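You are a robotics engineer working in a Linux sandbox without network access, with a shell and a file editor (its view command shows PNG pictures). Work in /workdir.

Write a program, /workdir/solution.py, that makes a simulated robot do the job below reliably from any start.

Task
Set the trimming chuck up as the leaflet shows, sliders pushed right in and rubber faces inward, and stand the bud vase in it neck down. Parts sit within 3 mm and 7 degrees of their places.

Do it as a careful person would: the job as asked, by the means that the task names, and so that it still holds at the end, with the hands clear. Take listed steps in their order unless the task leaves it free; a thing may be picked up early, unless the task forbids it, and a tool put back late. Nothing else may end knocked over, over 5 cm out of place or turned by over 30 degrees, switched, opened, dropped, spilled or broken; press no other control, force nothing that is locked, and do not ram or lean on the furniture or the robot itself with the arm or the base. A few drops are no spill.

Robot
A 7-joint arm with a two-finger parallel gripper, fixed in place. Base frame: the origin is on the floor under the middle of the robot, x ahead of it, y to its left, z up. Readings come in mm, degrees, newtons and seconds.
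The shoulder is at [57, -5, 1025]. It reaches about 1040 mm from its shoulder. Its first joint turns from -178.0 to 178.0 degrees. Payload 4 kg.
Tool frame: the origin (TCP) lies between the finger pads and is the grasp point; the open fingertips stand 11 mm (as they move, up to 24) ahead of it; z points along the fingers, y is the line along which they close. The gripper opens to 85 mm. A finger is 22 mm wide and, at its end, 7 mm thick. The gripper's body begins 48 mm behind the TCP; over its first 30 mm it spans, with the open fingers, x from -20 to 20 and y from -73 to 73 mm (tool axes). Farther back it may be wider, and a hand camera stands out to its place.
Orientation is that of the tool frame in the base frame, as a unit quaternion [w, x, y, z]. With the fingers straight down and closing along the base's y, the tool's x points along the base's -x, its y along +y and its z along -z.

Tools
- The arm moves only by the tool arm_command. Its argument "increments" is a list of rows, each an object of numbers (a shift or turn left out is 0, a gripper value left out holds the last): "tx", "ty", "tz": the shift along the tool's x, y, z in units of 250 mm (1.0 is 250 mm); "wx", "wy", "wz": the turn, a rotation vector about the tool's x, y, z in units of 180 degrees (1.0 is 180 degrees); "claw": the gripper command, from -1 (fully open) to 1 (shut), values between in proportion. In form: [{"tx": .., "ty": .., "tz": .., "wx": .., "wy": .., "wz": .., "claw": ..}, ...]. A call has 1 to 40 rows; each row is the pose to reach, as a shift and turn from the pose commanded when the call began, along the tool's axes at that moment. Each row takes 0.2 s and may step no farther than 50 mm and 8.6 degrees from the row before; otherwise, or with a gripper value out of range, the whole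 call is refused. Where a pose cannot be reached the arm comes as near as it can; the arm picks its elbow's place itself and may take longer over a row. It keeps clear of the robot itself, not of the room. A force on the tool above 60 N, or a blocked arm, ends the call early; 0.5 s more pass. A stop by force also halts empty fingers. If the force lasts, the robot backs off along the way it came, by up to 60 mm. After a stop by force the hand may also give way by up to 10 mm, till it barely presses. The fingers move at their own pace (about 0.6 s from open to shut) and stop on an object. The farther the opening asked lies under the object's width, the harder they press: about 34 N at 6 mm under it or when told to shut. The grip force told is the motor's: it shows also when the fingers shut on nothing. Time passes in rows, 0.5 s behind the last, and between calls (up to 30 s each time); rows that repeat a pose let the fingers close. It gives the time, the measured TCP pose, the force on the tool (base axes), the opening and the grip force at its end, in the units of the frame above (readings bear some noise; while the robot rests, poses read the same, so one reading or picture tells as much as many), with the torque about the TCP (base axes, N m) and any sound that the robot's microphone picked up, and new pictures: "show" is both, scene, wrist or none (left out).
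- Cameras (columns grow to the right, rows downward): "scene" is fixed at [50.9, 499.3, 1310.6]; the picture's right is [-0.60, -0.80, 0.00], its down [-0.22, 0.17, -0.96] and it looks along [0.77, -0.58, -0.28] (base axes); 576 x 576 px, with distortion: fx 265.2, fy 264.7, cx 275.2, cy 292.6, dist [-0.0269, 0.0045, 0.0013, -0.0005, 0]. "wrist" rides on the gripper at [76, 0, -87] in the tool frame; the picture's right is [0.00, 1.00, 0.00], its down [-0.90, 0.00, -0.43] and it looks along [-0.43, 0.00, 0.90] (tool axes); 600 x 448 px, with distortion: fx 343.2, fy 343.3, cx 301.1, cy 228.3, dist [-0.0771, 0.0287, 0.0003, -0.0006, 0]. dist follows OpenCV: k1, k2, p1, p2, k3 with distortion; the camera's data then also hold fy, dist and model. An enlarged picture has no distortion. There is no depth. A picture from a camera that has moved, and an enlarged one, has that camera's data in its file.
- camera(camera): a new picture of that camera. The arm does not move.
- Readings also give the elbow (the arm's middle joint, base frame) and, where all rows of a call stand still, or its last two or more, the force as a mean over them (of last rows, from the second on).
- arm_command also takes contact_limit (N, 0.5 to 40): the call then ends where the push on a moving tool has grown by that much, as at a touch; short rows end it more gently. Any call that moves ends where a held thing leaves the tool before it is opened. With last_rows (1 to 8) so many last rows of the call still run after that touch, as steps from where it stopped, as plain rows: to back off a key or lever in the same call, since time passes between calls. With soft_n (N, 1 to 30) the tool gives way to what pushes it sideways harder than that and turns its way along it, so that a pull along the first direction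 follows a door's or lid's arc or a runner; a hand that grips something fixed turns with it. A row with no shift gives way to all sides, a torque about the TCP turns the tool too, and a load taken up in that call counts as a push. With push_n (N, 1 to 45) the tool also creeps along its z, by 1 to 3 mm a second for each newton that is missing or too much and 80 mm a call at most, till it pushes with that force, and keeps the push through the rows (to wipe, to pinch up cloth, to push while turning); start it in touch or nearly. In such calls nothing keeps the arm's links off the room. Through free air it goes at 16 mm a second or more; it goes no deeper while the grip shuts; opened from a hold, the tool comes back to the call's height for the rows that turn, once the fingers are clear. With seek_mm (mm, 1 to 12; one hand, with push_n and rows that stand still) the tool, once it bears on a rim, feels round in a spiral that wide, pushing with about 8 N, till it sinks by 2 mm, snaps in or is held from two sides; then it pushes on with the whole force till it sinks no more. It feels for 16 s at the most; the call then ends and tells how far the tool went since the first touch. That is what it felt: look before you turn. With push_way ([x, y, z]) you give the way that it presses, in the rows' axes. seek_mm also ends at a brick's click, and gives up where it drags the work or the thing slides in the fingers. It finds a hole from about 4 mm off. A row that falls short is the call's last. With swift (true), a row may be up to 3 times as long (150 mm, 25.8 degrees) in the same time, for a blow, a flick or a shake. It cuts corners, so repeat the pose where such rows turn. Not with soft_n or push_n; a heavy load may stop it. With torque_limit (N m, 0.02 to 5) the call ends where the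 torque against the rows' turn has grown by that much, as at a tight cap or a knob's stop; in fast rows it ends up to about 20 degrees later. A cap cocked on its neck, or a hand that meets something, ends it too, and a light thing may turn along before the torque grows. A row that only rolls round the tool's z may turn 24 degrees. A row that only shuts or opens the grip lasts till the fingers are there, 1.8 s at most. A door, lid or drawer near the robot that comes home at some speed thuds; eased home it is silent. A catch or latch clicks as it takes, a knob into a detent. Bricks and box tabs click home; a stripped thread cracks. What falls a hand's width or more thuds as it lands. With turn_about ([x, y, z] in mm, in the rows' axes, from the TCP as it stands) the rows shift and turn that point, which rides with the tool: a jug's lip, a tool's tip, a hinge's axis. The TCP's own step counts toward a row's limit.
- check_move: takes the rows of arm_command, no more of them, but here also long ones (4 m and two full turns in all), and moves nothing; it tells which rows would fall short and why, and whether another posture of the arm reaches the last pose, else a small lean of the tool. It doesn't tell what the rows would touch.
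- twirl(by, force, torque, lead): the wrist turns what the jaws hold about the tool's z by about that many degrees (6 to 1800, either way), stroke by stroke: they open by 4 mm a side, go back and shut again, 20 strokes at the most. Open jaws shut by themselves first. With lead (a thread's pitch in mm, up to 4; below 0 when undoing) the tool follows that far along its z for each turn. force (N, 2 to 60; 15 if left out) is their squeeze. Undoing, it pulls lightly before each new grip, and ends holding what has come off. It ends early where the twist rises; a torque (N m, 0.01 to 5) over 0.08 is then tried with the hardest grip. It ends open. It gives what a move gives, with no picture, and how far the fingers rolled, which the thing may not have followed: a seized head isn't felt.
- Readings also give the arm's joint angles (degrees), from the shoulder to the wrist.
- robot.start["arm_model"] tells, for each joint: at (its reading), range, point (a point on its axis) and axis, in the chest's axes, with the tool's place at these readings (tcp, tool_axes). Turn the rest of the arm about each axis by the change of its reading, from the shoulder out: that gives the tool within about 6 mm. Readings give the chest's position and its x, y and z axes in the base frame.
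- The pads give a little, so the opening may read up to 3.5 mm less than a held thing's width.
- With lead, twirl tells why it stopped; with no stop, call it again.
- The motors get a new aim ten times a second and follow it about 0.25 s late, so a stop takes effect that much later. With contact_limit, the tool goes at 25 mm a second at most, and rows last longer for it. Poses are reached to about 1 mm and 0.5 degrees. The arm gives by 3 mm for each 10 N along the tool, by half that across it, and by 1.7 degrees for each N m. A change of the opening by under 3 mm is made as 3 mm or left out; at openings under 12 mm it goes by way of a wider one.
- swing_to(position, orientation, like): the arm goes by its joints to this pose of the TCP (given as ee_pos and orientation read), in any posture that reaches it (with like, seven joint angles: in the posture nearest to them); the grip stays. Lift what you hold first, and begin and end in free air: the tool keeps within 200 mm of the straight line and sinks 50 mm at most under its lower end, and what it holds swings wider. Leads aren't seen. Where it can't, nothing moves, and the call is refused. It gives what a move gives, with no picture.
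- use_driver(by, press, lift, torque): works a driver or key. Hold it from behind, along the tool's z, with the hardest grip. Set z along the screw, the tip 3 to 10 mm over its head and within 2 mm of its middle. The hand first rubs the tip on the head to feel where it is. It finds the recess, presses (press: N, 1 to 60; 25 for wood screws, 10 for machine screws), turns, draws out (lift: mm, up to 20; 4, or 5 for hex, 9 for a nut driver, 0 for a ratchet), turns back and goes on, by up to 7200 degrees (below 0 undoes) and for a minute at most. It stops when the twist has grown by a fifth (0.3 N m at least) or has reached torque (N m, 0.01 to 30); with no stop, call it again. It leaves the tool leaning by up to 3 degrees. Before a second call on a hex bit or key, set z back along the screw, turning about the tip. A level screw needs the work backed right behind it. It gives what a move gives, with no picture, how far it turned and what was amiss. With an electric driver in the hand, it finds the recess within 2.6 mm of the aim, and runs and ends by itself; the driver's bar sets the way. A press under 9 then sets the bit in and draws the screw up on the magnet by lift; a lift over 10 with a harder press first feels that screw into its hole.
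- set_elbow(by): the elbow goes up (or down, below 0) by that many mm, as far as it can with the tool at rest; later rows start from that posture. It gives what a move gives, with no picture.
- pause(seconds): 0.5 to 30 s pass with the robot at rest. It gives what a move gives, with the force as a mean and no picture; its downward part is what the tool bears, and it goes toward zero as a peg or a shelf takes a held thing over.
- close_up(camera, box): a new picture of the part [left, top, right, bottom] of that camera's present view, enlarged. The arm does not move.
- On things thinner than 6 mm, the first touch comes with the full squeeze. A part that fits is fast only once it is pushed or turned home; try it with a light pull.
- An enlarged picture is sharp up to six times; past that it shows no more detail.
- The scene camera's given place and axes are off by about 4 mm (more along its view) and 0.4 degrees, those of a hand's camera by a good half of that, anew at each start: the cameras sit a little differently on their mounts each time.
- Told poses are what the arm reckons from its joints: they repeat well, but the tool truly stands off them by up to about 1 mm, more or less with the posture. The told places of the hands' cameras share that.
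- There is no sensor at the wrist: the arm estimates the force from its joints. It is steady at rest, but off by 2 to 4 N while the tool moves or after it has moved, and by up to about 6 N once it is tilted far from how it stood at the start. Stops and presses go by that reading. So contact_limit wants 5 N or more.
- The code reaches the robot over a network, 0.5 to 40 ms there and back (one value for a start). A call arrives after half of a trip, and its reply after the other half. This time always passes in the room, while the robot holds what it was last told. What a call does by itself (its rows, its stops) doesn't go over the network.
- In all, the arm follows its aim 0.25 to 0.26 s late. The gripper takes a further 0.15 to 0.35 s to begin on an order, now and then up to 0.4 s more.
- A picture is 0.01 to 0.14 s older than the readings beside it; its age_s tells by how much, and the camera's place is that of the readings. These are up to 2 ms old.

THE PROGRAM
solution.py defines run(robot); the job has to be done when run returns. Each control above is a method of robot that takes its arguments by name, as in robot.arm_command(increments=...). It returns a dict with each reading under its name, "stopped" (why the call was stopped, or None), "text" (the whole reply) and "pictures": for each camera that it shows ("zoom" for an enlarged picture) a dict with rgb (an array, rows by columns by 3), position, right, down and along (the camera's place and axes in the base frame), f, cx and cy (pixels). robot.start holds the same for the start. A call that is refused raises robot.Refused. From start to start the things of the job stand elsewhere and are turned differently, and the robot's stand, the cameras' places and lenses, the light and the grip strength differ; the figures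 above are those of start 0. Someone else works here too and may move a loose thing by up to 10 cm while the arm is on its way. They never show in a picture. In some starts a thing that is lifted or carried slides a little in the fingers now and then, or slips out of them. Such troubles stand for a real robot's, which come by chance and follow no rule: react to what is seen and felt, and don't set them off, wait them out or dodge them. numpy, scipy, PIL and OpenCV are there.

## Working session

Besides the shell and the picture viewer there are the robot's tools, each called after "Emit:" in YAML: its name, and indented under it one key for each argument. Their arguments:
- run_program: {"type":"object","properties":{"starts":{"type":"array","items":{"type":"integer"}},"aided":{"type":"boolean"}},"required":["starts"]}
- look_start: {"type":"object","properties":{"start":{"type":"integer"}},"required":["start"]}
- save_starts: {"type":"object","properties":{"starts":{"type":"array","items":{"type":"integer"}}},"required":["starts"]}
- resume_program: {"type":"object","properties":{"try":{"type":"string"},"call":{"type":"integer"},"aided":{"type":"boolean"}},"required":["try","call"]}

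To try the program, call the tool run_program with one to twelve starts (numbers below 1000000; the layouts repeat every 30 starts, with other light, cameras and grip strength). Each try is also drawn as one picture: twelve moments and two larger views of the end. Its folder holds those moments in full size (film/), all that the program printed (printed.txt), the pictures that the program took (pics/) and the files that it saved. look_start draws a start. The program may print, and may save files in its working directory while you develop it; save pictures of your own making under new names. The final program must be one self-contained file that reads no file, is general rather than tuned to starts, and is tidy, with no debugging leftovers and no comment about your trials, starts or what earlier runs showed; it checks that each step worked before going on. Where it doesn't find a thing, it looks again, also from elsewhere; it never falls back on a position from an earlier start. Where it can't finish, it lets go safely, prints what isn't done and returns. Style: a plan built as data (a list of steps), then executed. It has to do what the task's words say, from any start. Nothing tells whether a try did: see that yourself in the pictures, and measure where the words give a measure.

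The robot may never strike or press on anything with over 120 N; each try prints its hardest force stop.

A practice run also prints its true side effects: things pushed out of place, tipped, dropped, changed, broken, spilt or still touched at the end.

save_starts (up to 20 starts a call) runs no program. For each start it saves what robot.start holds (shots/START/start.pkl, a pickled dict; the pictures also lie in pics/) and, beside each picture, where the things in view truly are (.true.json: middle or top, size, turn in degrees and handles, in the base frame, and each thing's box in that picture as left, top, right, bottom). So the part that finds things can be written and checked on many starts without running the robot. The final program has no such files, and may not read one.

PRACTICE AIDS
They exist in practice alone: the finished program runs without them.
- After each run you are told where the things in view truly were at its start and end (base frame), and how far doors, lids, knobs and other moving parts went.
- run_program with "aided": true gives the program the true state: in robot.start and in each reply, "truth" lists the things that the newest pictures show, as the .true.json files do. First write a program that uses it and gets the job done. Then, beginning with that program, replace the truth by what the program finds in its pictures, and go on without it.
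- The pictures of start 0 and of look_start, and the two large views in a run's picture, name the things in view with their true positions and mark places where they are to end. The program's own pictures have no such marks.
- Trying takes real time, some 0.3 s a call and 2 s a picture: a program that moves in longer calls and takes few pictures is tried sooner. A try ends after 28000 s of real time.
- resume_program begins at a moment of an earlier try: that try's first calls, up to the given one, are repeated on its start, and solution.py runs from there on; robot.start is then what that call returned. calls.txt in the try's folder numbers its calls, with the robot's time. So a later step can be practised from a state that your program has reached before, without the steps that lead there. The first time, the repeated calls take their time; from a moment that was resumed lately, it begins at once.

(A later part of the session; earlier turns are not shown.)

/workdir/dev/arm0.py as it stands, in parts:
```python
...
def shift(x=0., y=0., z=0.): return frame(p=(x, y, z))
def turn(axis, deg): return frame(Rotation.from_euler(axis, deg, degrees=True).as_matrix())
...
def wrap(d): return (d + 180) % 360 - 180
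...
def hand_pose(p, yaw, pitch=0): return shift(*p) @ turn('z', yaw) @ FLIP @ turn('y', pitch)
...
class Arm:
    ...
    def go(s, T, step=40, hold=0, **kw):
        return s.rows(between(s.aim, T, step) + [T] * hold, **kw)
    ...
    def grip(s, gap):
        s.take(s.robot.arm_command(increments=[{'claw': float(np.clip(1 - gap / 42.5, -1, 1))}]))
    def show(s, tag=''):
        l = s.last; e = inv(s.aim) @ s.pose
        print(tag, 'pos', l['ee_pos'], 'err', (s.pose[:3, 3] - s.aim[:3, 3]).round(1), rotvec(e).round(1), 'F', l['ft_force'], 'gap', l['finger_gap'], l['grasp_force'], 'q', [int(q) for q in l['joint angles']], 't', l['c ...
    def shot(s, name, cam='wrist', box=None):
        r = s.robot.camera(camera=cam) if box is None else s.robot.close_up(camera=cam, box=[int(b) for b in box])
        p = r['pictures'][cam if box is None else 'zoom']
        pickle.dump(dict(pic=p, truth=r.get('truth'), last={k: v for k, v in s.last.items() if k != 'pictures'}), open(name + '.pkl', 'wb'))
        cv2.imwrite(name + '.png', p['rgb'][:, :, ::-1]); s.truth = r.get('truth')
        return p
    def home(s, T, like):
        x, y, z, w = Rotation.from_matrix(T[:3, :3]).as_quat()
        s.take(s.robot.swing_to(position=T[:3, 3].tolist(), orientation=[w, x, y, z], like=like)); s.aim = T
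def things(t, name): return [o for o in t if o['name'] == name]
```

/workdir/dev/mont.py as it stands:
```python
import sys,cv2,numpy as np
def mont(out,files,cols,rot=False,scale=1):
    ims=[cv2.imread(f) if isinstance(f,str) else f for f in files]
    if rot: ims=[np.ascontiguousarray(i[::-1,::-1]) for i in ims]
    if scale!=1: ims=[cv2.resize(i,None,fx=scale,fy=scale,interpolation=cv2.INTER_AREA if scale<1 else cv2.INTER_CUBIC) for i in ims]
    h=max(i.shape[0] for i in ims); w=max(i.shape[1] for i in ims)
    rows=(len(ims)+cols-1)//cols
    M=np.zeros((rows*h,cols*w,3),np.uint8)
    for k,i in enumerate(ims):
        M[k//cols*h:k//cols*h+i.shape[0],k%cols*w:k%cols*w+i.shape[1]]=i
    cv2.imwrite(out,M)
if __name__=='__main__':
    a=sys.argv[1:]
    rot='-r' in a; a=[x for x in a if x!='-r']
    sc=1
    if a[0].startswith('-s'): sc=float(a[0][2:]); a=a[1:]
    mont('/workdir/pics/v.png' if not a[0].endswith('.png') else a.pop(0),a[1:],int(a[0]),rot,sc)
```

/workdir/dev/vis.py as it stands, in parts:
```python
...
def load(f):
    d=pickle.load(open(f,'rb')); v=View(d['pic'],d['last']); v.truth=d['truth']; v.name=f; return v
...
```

View /workdir/pics/a.png

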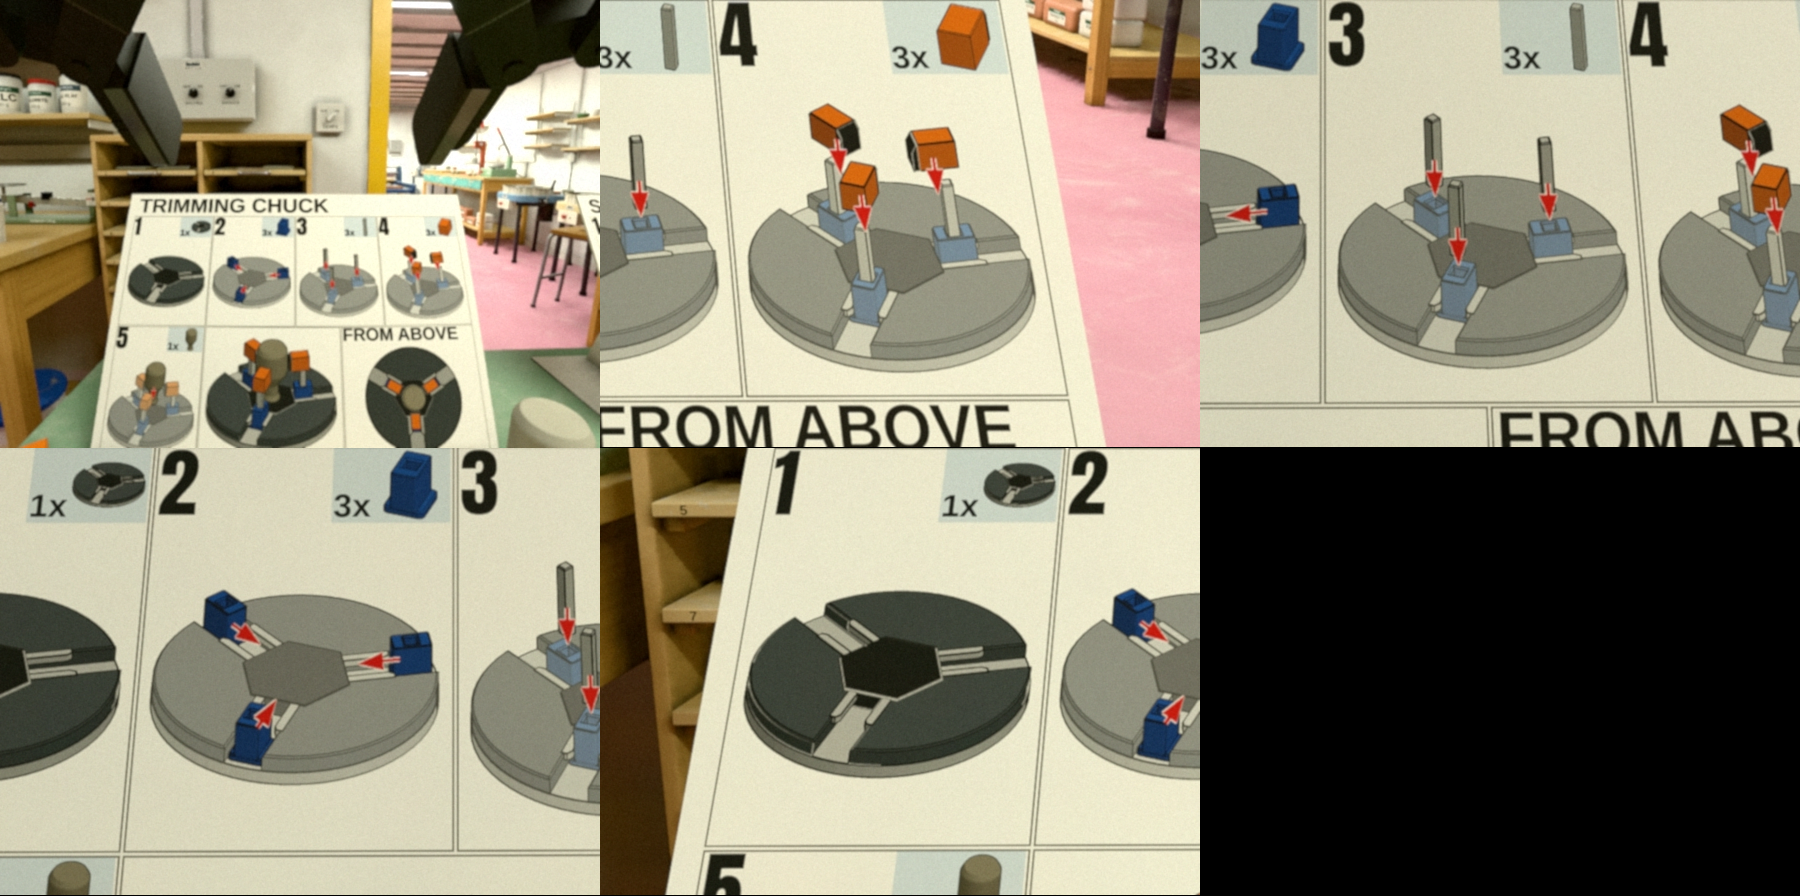

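```bash
cd /workdir; cp dev/arm0.py solution.py; cat >> solution.py <<'EOF'

def tr(a, name, near):
    a.shot('tmp')
    L = things(a.truth, name)
    if not L: print('   none', name); return
    o = min(L, key=lambda o: norm(np.array(o['centre']) - near[:3, 3]))
    print('   truth', name, o['centre'], o['yaw'], o['tilt'], o['foot_top_z'])
def pick(a, p, yaw, gap, lift, name):
    G = hand_pose(p, yaw)
    a.go(shift(z=lift) @ G); a.grip(gap)
    a.go(G, hold=1)
    a.grip(0); a.show('shut')
    a.go(shift(z=lift) @ G, hold=1); a.show('lifted'); a.shot(name + '_held')
def run(robot):
    a = Arm(robot); T = robot.start['truth']
    a.home(hand_pose([480, 0, 1000], 0), [0, 20, 0, 70, 0, 90, 0])
    pl = things(T, 'chuck plate')[0]
    dirs = [-60, 60, 180]; yaws = [-60, 60, 0]
    def at(k, r, z, yaw=None): return hand_pose((shift(*pl['centre'][:2], 740) @ turn('z', dirs[k]) @ [r, 0, z, 1])[:3], yaws[k] if yaw is None else yaw)
    for k, o in enumerate(things(T, 'chuck slider')):
        pick(a, [*o['centre'][:2], 782], wrap(2 * o['yaw']) / 2, 45, 100, f'sl{k}')
        a.go(at(k, 98, 140)); a.go(at(k, 98, 72), hold=1); a.shot(f'sl{k}_hover')
        a.go(at(k, 98, 50), contact_limit=6); a.show('lowered')
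        a.go(at(k, 98, 55.2), hold=1)
        a.go(at(k, 53, 55.2), contact_limit=10); a.show('pushed')
        a.grip(40); a.go(at(k, 56, 200), hold=1); tr(a, 'chuck slider', at(k, 56, 40))
    for k, o in enumerate(things(T, 'square rod')):
        pick(a, [*o['centre'][:2], 820], o['yaw'] + 90, 30, 130, f'rod{k}') if False else pick(a, [*o['centre'][:2], 820], o['yaw'], 30, 130, f'rod{k}')
        a.go(at(k, 56, 210)); a.go(at(k, 56, 48.5 + 74 + 8), hold=1); a.shot(f'rod{k}_hover')
        a.go(at(k, 56, 74 + 14), contact_limit=8); a.show('lowered')
        a.grip(30); a.go(at(k, 56, 210), hold=1); tr(a, 'square rod', at(k, 56, 60))
    for k, o in enumerate(things(T, 'chuck jaw')):
        flip = k == 2
        pick(a, [*o['centre'][:2], 773], wrap(o['yaw'] + 180 * flip), 45, 170, f'jaw{k}')
        a.go(at(k, 48, 200)); a.go(at(k, 48, 98 + 33 + 8), hold=1); a.shot(f'jaw{k}_hover')
        a.go(at(k, 48, 98 + 33 - 28), contact_limit=8); a.show('lowered')
        a.grip(45); a.go(at(k, 48, 230), hold=1); tr(a, 'chuck jaw', at(k, 56, 100))
    o = things(T, 'upturned bud vase')[0]
    a.go(hand_pose([650, -100, 970], -60))
    pick(a, [*o['centre'][:2], 846], -30, 85, 140, 'vase')
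    a.go(at(0, 0, 250, -30), hold=1); a.shot('vase_hover')
    a.go(at(0, 0, 180, -30), hold=1); a.shot('vase_mid')
    a.go(at(0, 0, 120, -30), contact_limit=6); a.show('lowered'); a.shot('vase_low')
    a.grip(85); a.go(at(0, 0, 250, -30), hold=1); tr(a, 'upturned bud vase', at(0, 0, 80)); a.shot('end0')
    a.go(hand_pose([560, 100, 1000], 0, 25), hold=1); a.shot('end1'); a.shot('end1z', box=[180, 60, 420, 240])
EOF
```

```text
(no output)
```

Emit:
run_program:
  starts: [17]
  aided: true

```text
start 17: the program ran to its end; ended at 192 s after 144 calls; force stops 0; side effects: none; picture: runs/012_start17/film.png
truly, at the start (base frame, mm): chuck plate middle [586.0, 103.0, 753.0], turned -90.0 degrees; chuck slider middle [521.0, 353.0, 758.0], turned 22.0 degrees; square rod middle [439.0, -110.0, 781.0], turned -65.0 degrees; chuck jaw middle [520.0, 265.0, 754.0], turned 90.0 degrees; chuck slider middle [605.0, 328.0, 758.0], turned 4.0 degrees; square rod middle [454.0, -143.0, 781.0], turned -65.0 degrees; chuck jaw middle [461.0, 275.0, 754.0], turned -74.0 degrees; chuck slider middle [594.0, 263.0, 758.0], turned 28.0 degrees; square rod middle [469.0, -175.0, 781.0], turned -65.0 degrees; chuck jaw middle [375.0, 137.0, 754.0], turned -61.0 degrees; upturned bud vase middle [697.0, -135.0, 793.0], turned -62.0 degrees; bisque collar middle [595.0, -90.0, 755.0], turned -90.0 degrees; rod block middle [454.0, -143.0, 752.0], turned -65.0 degrees; leaflet middle [818.0, 153.0, 873.0], turned -90.0 degrees
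truly, at the end (base frame, mm): chuck plate middle [586.0, 103.0, 753.0], turned -90.0 degrees; chuck slider middle [614.0, 54.0, 770.0], turned -60.0 degrees; square rod middle [614.0, 54.0, 803.0], turned -60.0 degrees; chuck jaw middle [609.0, 62.0, 836.0], turned -60.0 degrees; chuck slider middle [614.0, 151.0, 770.0], turned 60.0 degrees; square rod middle [614.0, 151.0, 803.0], turned 60.0 degrees; chuck jaw middle [588.0, 74.0, 778.0], turned 41.0 degrees; chuck slider middle [529.0, 103.0, 770.0], turned 0.0 degrees; square rod middle [530.0, 103.0, 803.0], turned 0.0 degrees; chuck jaw middle [540.0, 103.0, 835.0], turned -180.0 degrees; upturned bud vase middle [511.0, 333.0, 768.0], turned 16.0 degrees; leaflet middle [818.0, 153.0, 873.0], turned -90.0 degrees; bisque collar middle [595.0, -90.0, 755.0], turned -90.0 degrees; rod block middle [453.0, -142.0, 752.0], turned -65.0 degrees; torn screen middle [600.0, -270.0, 760.0], turned -90.0 degrees
F [-1.9, 0.2, -0.5] gap 22.0 29.9 q [13, 51, -28, 87, 30, 49, 36] t 122.9
lifted pos [519.6, 265.4, 943.0] err [-0.4  0.4  0. ] [ 0.  -0.3  0.2] F [-0.7, 0.9, 0.0] gap 22.0 29.6 q [11, 39, -34, 76, 22, 71, 43] t 124.7
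   ! stopped in row 1: the force on the tool changed by as much as was asked; the commanded pose now lies on the row's line, as far along as the tool got []
lowered pos [610.4, 62.6, 854.6] err [0. 0. 0.] [-0. -0.  0.] F [-1.9, 0.8, 1.1] gap 22.0 29.7 q [7, 42, 2, 79, -1, 57, -65] t 132.5
   truth chuck jaw [609.0, 62.0, 836.0] -60.0 4 [820.0, 851.0]
shut pos [460.3, 272.8, 773.6] err [-0.7 -2.2  0.6] [-0.3  0.  -0.1] F [-1.6, 1.1, -0.5] gap 22.0 29.6 q [35, 43, 2, 97, -2, 38, -105] t 141.2
lifted pos [460.8, 273.8, 943.3] err [-0.2 -1.2  0.3] [-0.3  0.1 -0.1] F [-2.3, 0.0, -0.1] gap 22.0 30.4 q [36, 29, 4, 87, -2, 64, -106] t 143.7
   ! stopped in row 1: the force on the tool changed by as much as was asked; the commanded pose now lies on the row's line, as far along as the tool got []
lowered pos [610.4, 144.8, 871.3] err [0. 0. 0.] [0. 0. 0.] F [1.3, 1.0, 0.2] gap 22.0 30.2 q [1, 46, -25, 73, 19, 64, 31] t 150.6
   truth chuck jaw [609.0, 62.0, 836.0] -60.0 5 [820.0, 851.0]
shut pos [373.8, 135.7, 773.1] err [-1.2 -1.3  0.1] [0.1 0.1 0. ] F [-0.5, 0.3, 0.2] gap 22.0 29.9 q [2, 37, -28, 125, 39, 26, 56] t 159.2
lifted pos [374.4, 136.1, 943.5] err [-0.6 -0.9  0.5] [0.1 0.1 0. ] F [-1.4, 1.2, -0.9] gap 22.0 29.9 q [-15, 18, -49, 112, 16, 56, 77] t 160.9
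   ! stopped in row 1: the force on the tool changed by as much as was asked; the commanded pose now lies on the row's line, as far along as the tool got []
lowered pos [537.4, 101.5, 855.2] err [0. 0. 0.] [0. 0. 0.] F [-0.6, 3.0, 0.5] gap 22.0 29.6 q [3, 36, -13, 93, 10, 50, -20] t 168.0
   truth chuck jaw [540.0, 103.0, 835.0] -180.0 6 [819.0, 851.0]
shut pos [695.7, -135.3, 846.1] err [-1.3 -0.3  0.1] [-0.2 -0.2  0.1] F [-1.3, 0.5, 0.9] gap 56.0 29.7 q [-12, 57, -1, 51, 1, 71, -18] t 180.0
lifted pos [696.2, -135.6, 985.1] err [-0.8 -0.6 -0.9] [-0.2 -0.2  0.1] F [-2.5, 1.8, -1.2] gap 56.0 30.2 q [-12, 53, -1, 33, 1, 93, -18] t 181.5
   ! stopped in row 2: the force on the tool changed by as much as was asked; the commanded pose now lies on the row's line, as far along as the tool got []
lowered pos [585.6, 103.1, 895.1] err [0. 0. 0.] [-0.  0. -0.] F [0.1, -0.5, 0.0] gap 56.0 29.5 q [8, 38, -3, 80, 2, 61, -43] t 187.0
   truth upturned bud vase [511.0, 333.0, 768.0] 16.0 90 [739.0, 797.0]
```

```bash
cd /workdir; R=runs/012_start17; grep -v '   !' $R/printed.txt | cut -c1-150 | head -42;  python3 dev/mont.py -r -s0.8 pics/a.png 4 $R/jaw[0-2]_hover.png $R/vase_held.png $R/vase_hover.png $R/vase_mid.png $R/vase_low.png $R/end0.png $R/end1.png $R/end1z.png  $R/rod1_hover.png $R/sl2_hover.png
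```

```text
shut pos [521.1, 352.5, 781.4] err [ 0.1 -0.5 -0.6] [ 0.1 -0.1 -0.1] F [-1.2, 3.1, 1.2] gap 20.0 30.0 q [27, 54, -20, 75, 19, 54, -28] t 15.0
lifted pos [520.6, 353.1, 882.7] err [-0.4  0.1  0.7] [ 0.1 -0.1 -0.1] F [-2.1, 0.8, -1.9] gap 20.0 29.4 q [26, 46, -21, 69, 16, 66, -26] t 16.3
lowered pos [634.9, 17.7, 793.5] err [0. 0. 0.] [ 0.  0. -0.] F [-1.5, -0.6, 0.6] gap 20.0 29.5 q [0, 50, -1, 76, 1, 53, -63] t 22.0
pushed pos [613.7, 55.4, 794.7] err [ 1.2 -1.7 -0.5] [ 0.2  0.3 -0.1] F [1.0, -3.6, -0.8] gap 20.0 29.9 q [5, 48, -1, 81, 1, 49, -66] t 25.2
   truth chuck slider [614.0, 54.0, 770.0] -60.0 0 [752.0, 788.0]
shut pos [604.5, 328.1, 781.3] err [-0.5  0.1 -0.7] [ 0.  -0.1 -0.1] F [-1.0, 0.2, -0.1] gap 20.0 29.8 q [25, 59, -13, 59, 13, 62, -34] t 35.2
lifted pos [604.0, 328.2, 882.0] err [-1.   0.2  0. ] [-0.   0.1 -0.1] F [-2.3, 1.1, -0.8] gap 20.0 29.3 q [24, 53, -15, 53, 13, 74, -33] t 36.5
lowered pos [634.5, 188.1, 793.3] err [0. 0. 0.] [ 0. -0.  0.] F [-2.1, 0.3, -0.6] gap 20.0 29.7 q [5, 57, -26, 68, 26, 60, 25] t 41.8
pushed pos [613.6, 150.3, 794.7] err [ 1.1  1.4 -0.5] [-0.1  0.2  0.2] F [2.3, 3.3, -4.7] gap 20.0 30.0 q [1, 53, -27, 76, 26, 55, 26] t 45.1
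   truth chuck slider [614.0, 151.0, 770.0] 60.0 0 [752.0, 788.0]
shut pos [594.7, 263.2, 782.4] err [0.7 0.2 0.4] [0.1 0.1 0.2] F [-1.0, 1.8, -0.7] gap 20.0 30.0 q [16, 55, -19, 71, 18, 56, -10] t 53.5
lifted pos [593.9, 263.4, 882.6] err [-0.1  0.4  0.6] [0.1 0.1 0.2] F [-0.8, 0.1, -1.3] gap 20.0 29.9 q [16, 48, -20, 65, 16, 68, -8] t 54.8
lowered pos [487.5, 103.4, 794.2] err [0. 0. 0.] [-0. -0. -0.] F [-1.5, 1.0, 1.3] gap 20.0 29.8 q [4, 38, -12, 106, 13, 36, -25] t 59.2
pushed pos [530.3, 102.8, 794.2] err [-2.7 -0.2 -1. ] [ 0.2 -0.8 -0.2] F [-7.7, 0.6, 0.9] gap 20.0 30.1 q [3, 42, -13, 96, 12, 42, -22] t 62.5
   truth chuck slider [529.0, 103.0, 770.0] 0.0 0 [752.0, 788.0]
shut pos [439.8, -109.8, 819.1] err [ 0.8  0.2 -0.9] [-0.2 -0.1 -0. ] F [-1.0, 0.0, 1.0] gap 10.0 29.6 q [-15, 30, 0, 114, 0, 35, -47] t 71.7
lifted pos [440.6, -110.3, 949.4] err [ 1.6 -0.3 -0.6] [-0.2 -0.1 -0. ] F [-1.0, 0.9, -0.8] gap 10.0 30.0 q [-15, 18, 1, 103, 0, 58, -48] t 73.3
lowered pos [614.5, 54.8, 841.0] err [0. 0. 0.] [ 0. -0.  0.] F [-0.2, 1.2, 2.0] gap 10.0 29.6 q [5, 44, 0, 78, 0, 56, -65] t 78.6
   truth square rod [614.0, 54.0, 803.0] -60.0 0 [768.0, 838.0]
shut pos [454.5, -142.7, 818.8] err [ 0.5  0.3 -1.2] [ 0.4 -0.1  0.3] F [-1.2, 2.3, 0.1] gap 10.0 30.1 q [-18, 32, 2, 110, -3, 37, -42] t 86.6
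lifted pos [454.3, -143.5, 949.4] err [ 0.3 -0.5 -0.6] [ 0.4 -0.1  0.2] F [-3.3, 0.4, -1.3] gap 10.0 30.4 q [-17, 20, 4, 100, -2, 59, -43] t 88.2
lowered pos [615.0, 151.0, 840.9] err [0. 0. 0.] [-0. -0.  0.] F [-2.2, 1.0, 0.9] gap 10.0 30.2 q [2, 49, -24, 73, 20, 61, 30] t 95.6
   truth square rod [614.0, 151.0, 803.0] 60.0 0 [768.0, 838.0]
shut pos [470.4, -175.3, 819.3] err [ 1.4 -0.3 -0.7] [ 0.2  0.  -0.4] F [-0.8, 1.7, 0.6] gap 10.0 29.3 q [-20, 35, 4, 104, -4, 40, -37] t 105.4
lifted pos [470.2, -175.1, 949.8] err [ 1.2 -0.1 -0.2] [ 0.2  0.  -0.4] F [-0.9, 1.2, -0.6] gap 10.0 29.5 q [-19, 23, 5, 94, -2, 61, -38] t 106.9
lowered pos [529.5, 102.8, 840.8] err [0. 0. 0.] [-0. -0. -0.] F [-2.0, 0.8, -0.1] gap 10.0 29.9 q [4, 37, -12, 96, 9, 47, -20] t 112.8
   truth square rod [529.0, 102.0, 803.0] 0.0 0 [768.0, 838.0]
shut pos [519.7, 264.5, 772.5] err [-0.3 -0.5 -0.5] [ 0.  -0.3  0.2] F [-1.9, 0.2, -0.5] gap 22.0 29.9 q [13, 51, -28, 87, 30, 49, 36] t 122.9
lifted pos [519.6, 265.4, 943.0] err [-0.4  0.4  0. ] [ 0.  -0.3  0.2] F [-0.7, 0.9, 0.0] gap 22.0 29.6 q [11, 39, -34, 76, 22, 71, 43] t 124.7
lowered pos [610.4, 62.6, 854.6] err [0. 0. 0.] [-0. -0.  0.] F [-1.9, 0.8, 1.1] gap 22.0 29.7 q [7, 42, 2, 79, -1, 57, -65] t 132.5
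   truth chuck jaw [609.0, 62.0, 836.0] -60.0 4 [820.0, 851.0]
shut pos [460.3, 272.8, 773.6] err [-0.7 -2.2  0.6] [-0.3  0.  -0.1] F [-1.6, 1.1, -0.5] gap 22.0 29.6 q [35, 43, 2, 97, -2, 38, -105] t 141.2
lifted pos [460.8, 273.8, 943.3] err [-0.2 -1.2  0.3] [-0.3  0.1 -0.1] F [-2.3, 0.0, -0.1] gap 22.0 30.4 q [36, 29, 4, 87, -2, 64, -106] t 143.7
lowered pos [610.4, 144.8, 871.3] err [0. 0. 0.] [0. 0. 0.] F [1.3, 1.0, 0.2] gap 22.0 30.2 q [1, 46, -25, 73, 19, 64, 31] t 150.6
   truth chuck jaw [609.0, 62.0, 836.0] -60.0 5 [820.0, 851.0]
shut pos [373.8, 135.7, 773.1] err [-1.2 -1.3  0.1] [0.1 0.1 0. ] F [-0.5, 0.3, 0.2] gap 22.0 29.9 q [2, 37, -28, 125, 39, 26, 56] t 159.2
lifted pos [374.4, 136.1, 943.5] err [-0.6 -0.9  0.5] [0.1 0.1 0. ] F [-1.4, 1.2, -0.9] gap 22.0 29.9 q [-15, 18, -49, 112, 16, 56, 77] t 160.9
lowered pos [537.4, 101.5, 855.2] err [0. 0. 0.] [0. 0. 0.] F [-0.6, 3.0, 0.5] gap 22.0 29.6 q [3, 36, -13, 93, 10, 50, -20] t 168.0
   truth chuck jaw [540.0, 103.0, 835.0] -180.0 6 [819.0, 851.0]
shut pos [695.7, -135.3, 846.1] err [-1.3 -0.3  0.1] [-0.2 -0.2  0.1] F [-1.3, 0.5, 0.9] gap 56.0 29.7 q [-12, 57, -1, 51, 1, 71, -18] t 180.0
lifted pos [696.2, -135.6, 985.1] err [-0.8 -0.6 -0.9] [-0.2 -0.2  0.1] F [-2.5, 1.8, -1.2] gap 56.0 30.2 q [-12, 53, -1, 33, 1, 93, -18] t 181.5
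lowered pos [585.6, 103.1, 895.1] err [0. 0. 0.] [-0.  0. -0.] F [0.1, -0.5, 0.0] gap 56.0 29.5 q [8, 38, -3, 80, 2, 61, -43] t 187.0
```

View /workdir/pics/a.png

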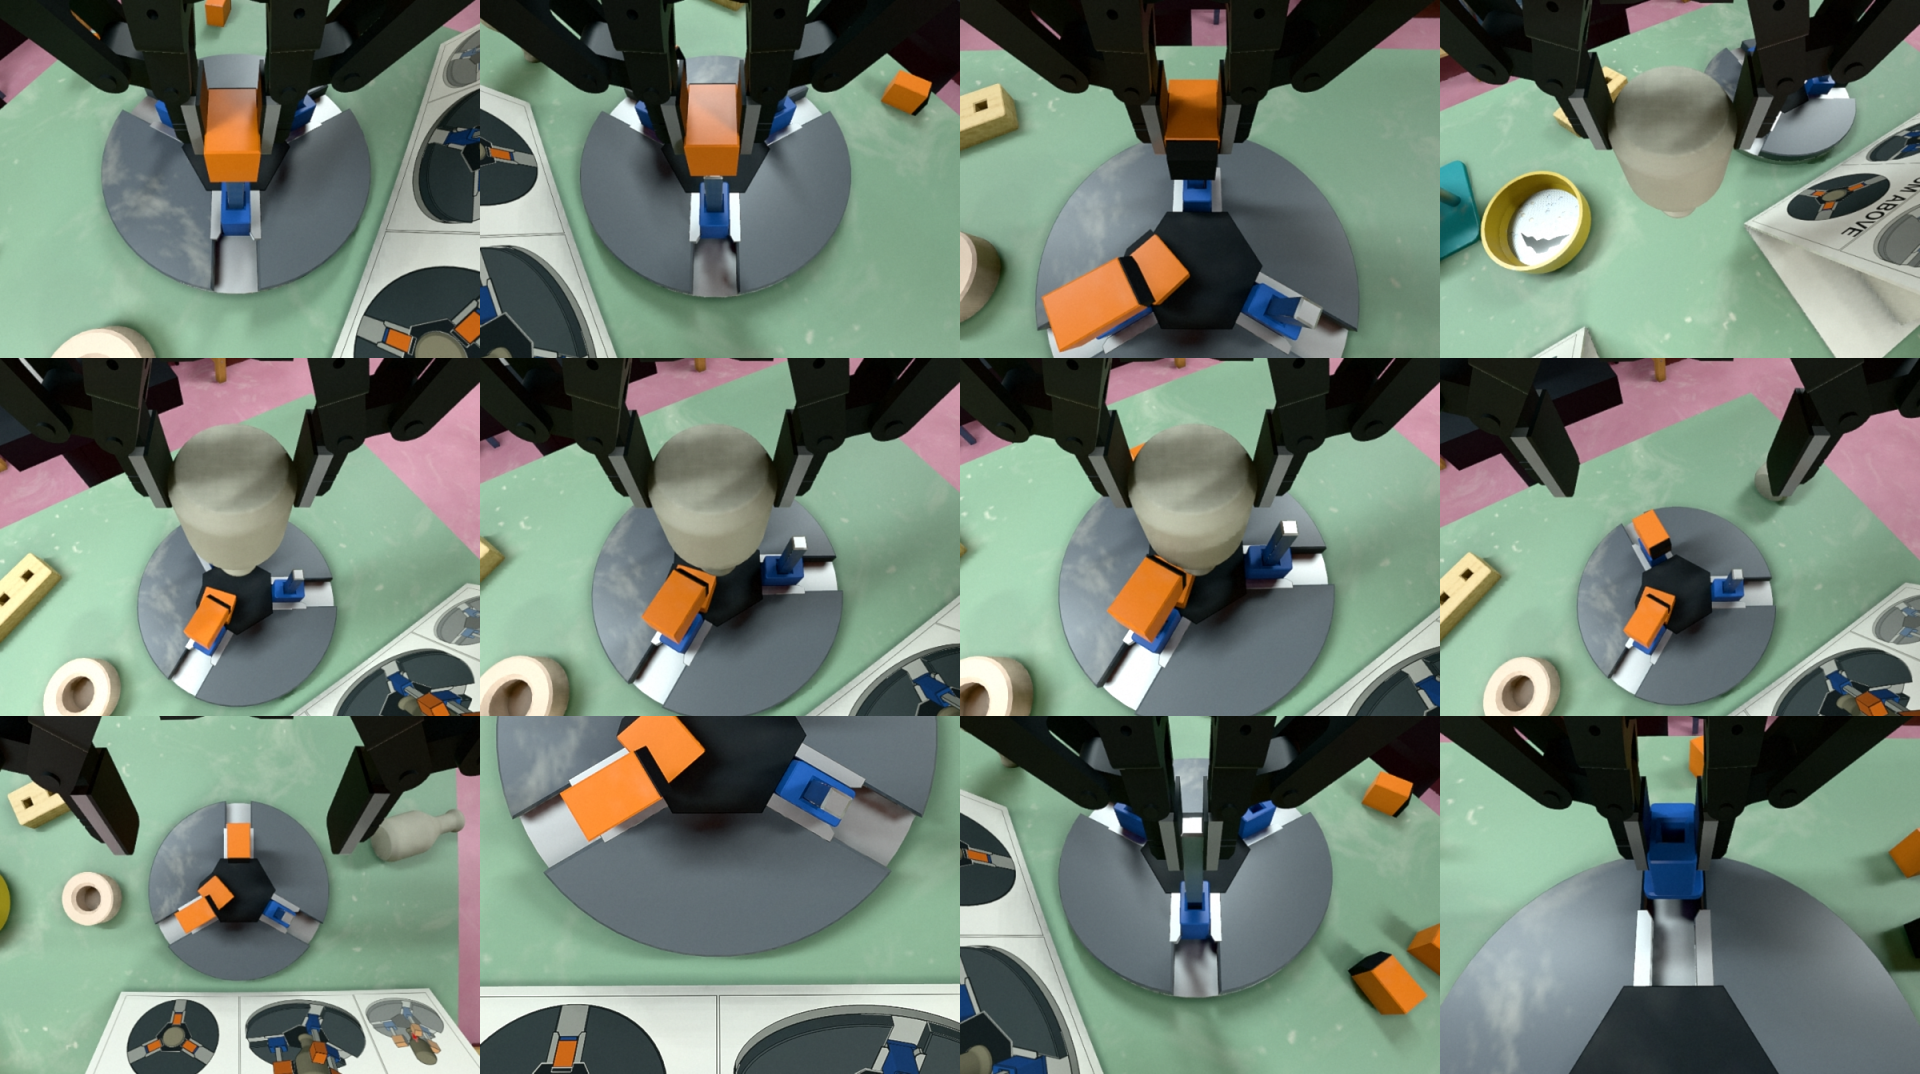

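```bash
cd /workdir; R=runs/012_start17; head -c 1500 $R/calls.txt; ls $R/pics | head; cat $R/pics/$(ls $R/pics | grep json | sed -n 3p); ls $R/pics | tail -5; cat $R/pics/$(ls $R/pics | grep zoom.json | tail -1); df -h . | tail -1; du -sh runs; python3 -c "
import pickle
d=pickle.load(open('$R/end1z.pkl','rb'));print(d['last'].keys(), d['pic'].keys(), d['pic']['rgb'].shape); print(d['truth'][:2])"
```

```text
1 8.2 s swing_to
2 10.8 s arm_command
3 12.3 s arm_command
4 13.6 s arm_command
5 15.0 s arm_command
6 16.3 s arm_command
7 16.3 s camera
8 19.1 s arm_command
9 20.2 s arm_command
10 20.2 s camera
11 22.0 s arm_command
12 22.9 s arm_command
13 25.2 s arm_command
14 26.4 s arm_command
15 27.9 s arm_command
16 27.9 s camera
17 31.0 s arm_command
18 32.7 s arm_command
19 34.0 s arm_command
20 35.2 s arm_command
21 36.5 s arm_command
22 36.5 s camera
23 38.9 s arm_command
24 40.0 s arm_command
25 40.0 s camera
26 41.8 s arm_command
27 42.7 s arm_command
28 45.1 s arm_command
29 46.2 s arm_command
30 47.9 s arm_command
31 47.9 s camera
32 49.4 s arm_command
33 50.4 s arm_command
34 51.9 s arm_command
35 53.5 s arm_command
36 54.8 s arm_command
37 54.8 s camera
38 56.4 s arm_command
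39 57.5 s arm_command
40 57.5 s camera
41 59.2 s arm_command
42 60.2 s arm_command
43 62.5 s arm_command
44 64.1 s arm_command
45 65.6 s arm_command
46 65.6 s camera
47 68.0 s arm_command
48 68.9 s arm_command
49 70.4 s arm_command
50 71.7 s arm_command
51 73.3 s arm_command
52 73.3 s camera
53 75.3 s arm_command
54 76.4 s arm_command
55 76.4 s camera
56 78.6 s arm_command
57 79.8 s arm_command
58 81.1 s arm_command
59 81.1 s camera
60 83.2 s arm_command
61 84.0 s arm_command
62 85.5 s arm_command
63 86.6 s arm_command
64 88.2 s arm_command
65 88.2 s camera
66 92.1 s arm_command
67 93.2 s arm_command
68 93.3 s camera
69 95.6 s arm_command
70 96.7 s arm_command
71 98.0 s arm_command
72 98.0 s camera
73 1000_scene.json
000_scene.png
000_wrist.json
000_wrist.png
009_wrist.json
009_wrist.png
013_wrist.json
013_wrist.png
020_wrist.json
020_wrist.png
{"position": [591.1, 381.7, 969.4], "right": [0.3766, -0.9264, -0.0019], "down": [-0.836, -0.3407, 0.4301], "along": [-0.3991, -0.1604, -0.9027], "f": 343.2, "cx": 301.1, "cy": 228.3, "fy": 343.3, "dist": [-0.0771, 0.0287, 0.0003, -0.0006, 0], "model": "radial", "age_s": 0.018}168_wrist.png
170_wrist.json
170_wrist.png
171_zoom.json
171_zoom.png
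{"position": [592.2, 100.8, 1110.3], "right": [-0.001, -1.0, -0.0014], "down": [-1.0, 0.001, 0.0052], "along": [-0.0052, 0.0014, -1.0], "f": 831.1, "cx": 302.5, "cy": 418.2, "age_s": 0.045}/dev/vda        252G  1.9G   80G   3% /
278M	runs
dict_keys(['stopped', 'text', 'clock', 'ee_pos', 'orientation', 'ft_force', 'moment', 'finger_gap', 'grasp_force', 'joint angles', 'elbow', "joints allow a turn about the tool's z of", 'chest position', 'chest axes', 'truth']) dict_keys(['position', 'right', 'down', 'along', 'f', 'cx', 'cy', 'age_s', 'rgb']) (447, 600, 3)
[{'name': 'chuck plate', 'centre': [586.0, 103.0, 753.0], 'size': [230.0, 230.0, 27.0], 'yaw': -90.0, 'tilt': 0, 'foot_top_z': [740.0, 767.0]}, {'name': 'chuck slider', 'centre': [614.0, 54.0, 770.0], 'size': [32.0, 30.0, 36.0], 'yaw': -60.0, 'tilt': 0, 'foot_top_z': [752.0, 788.0]}]
```

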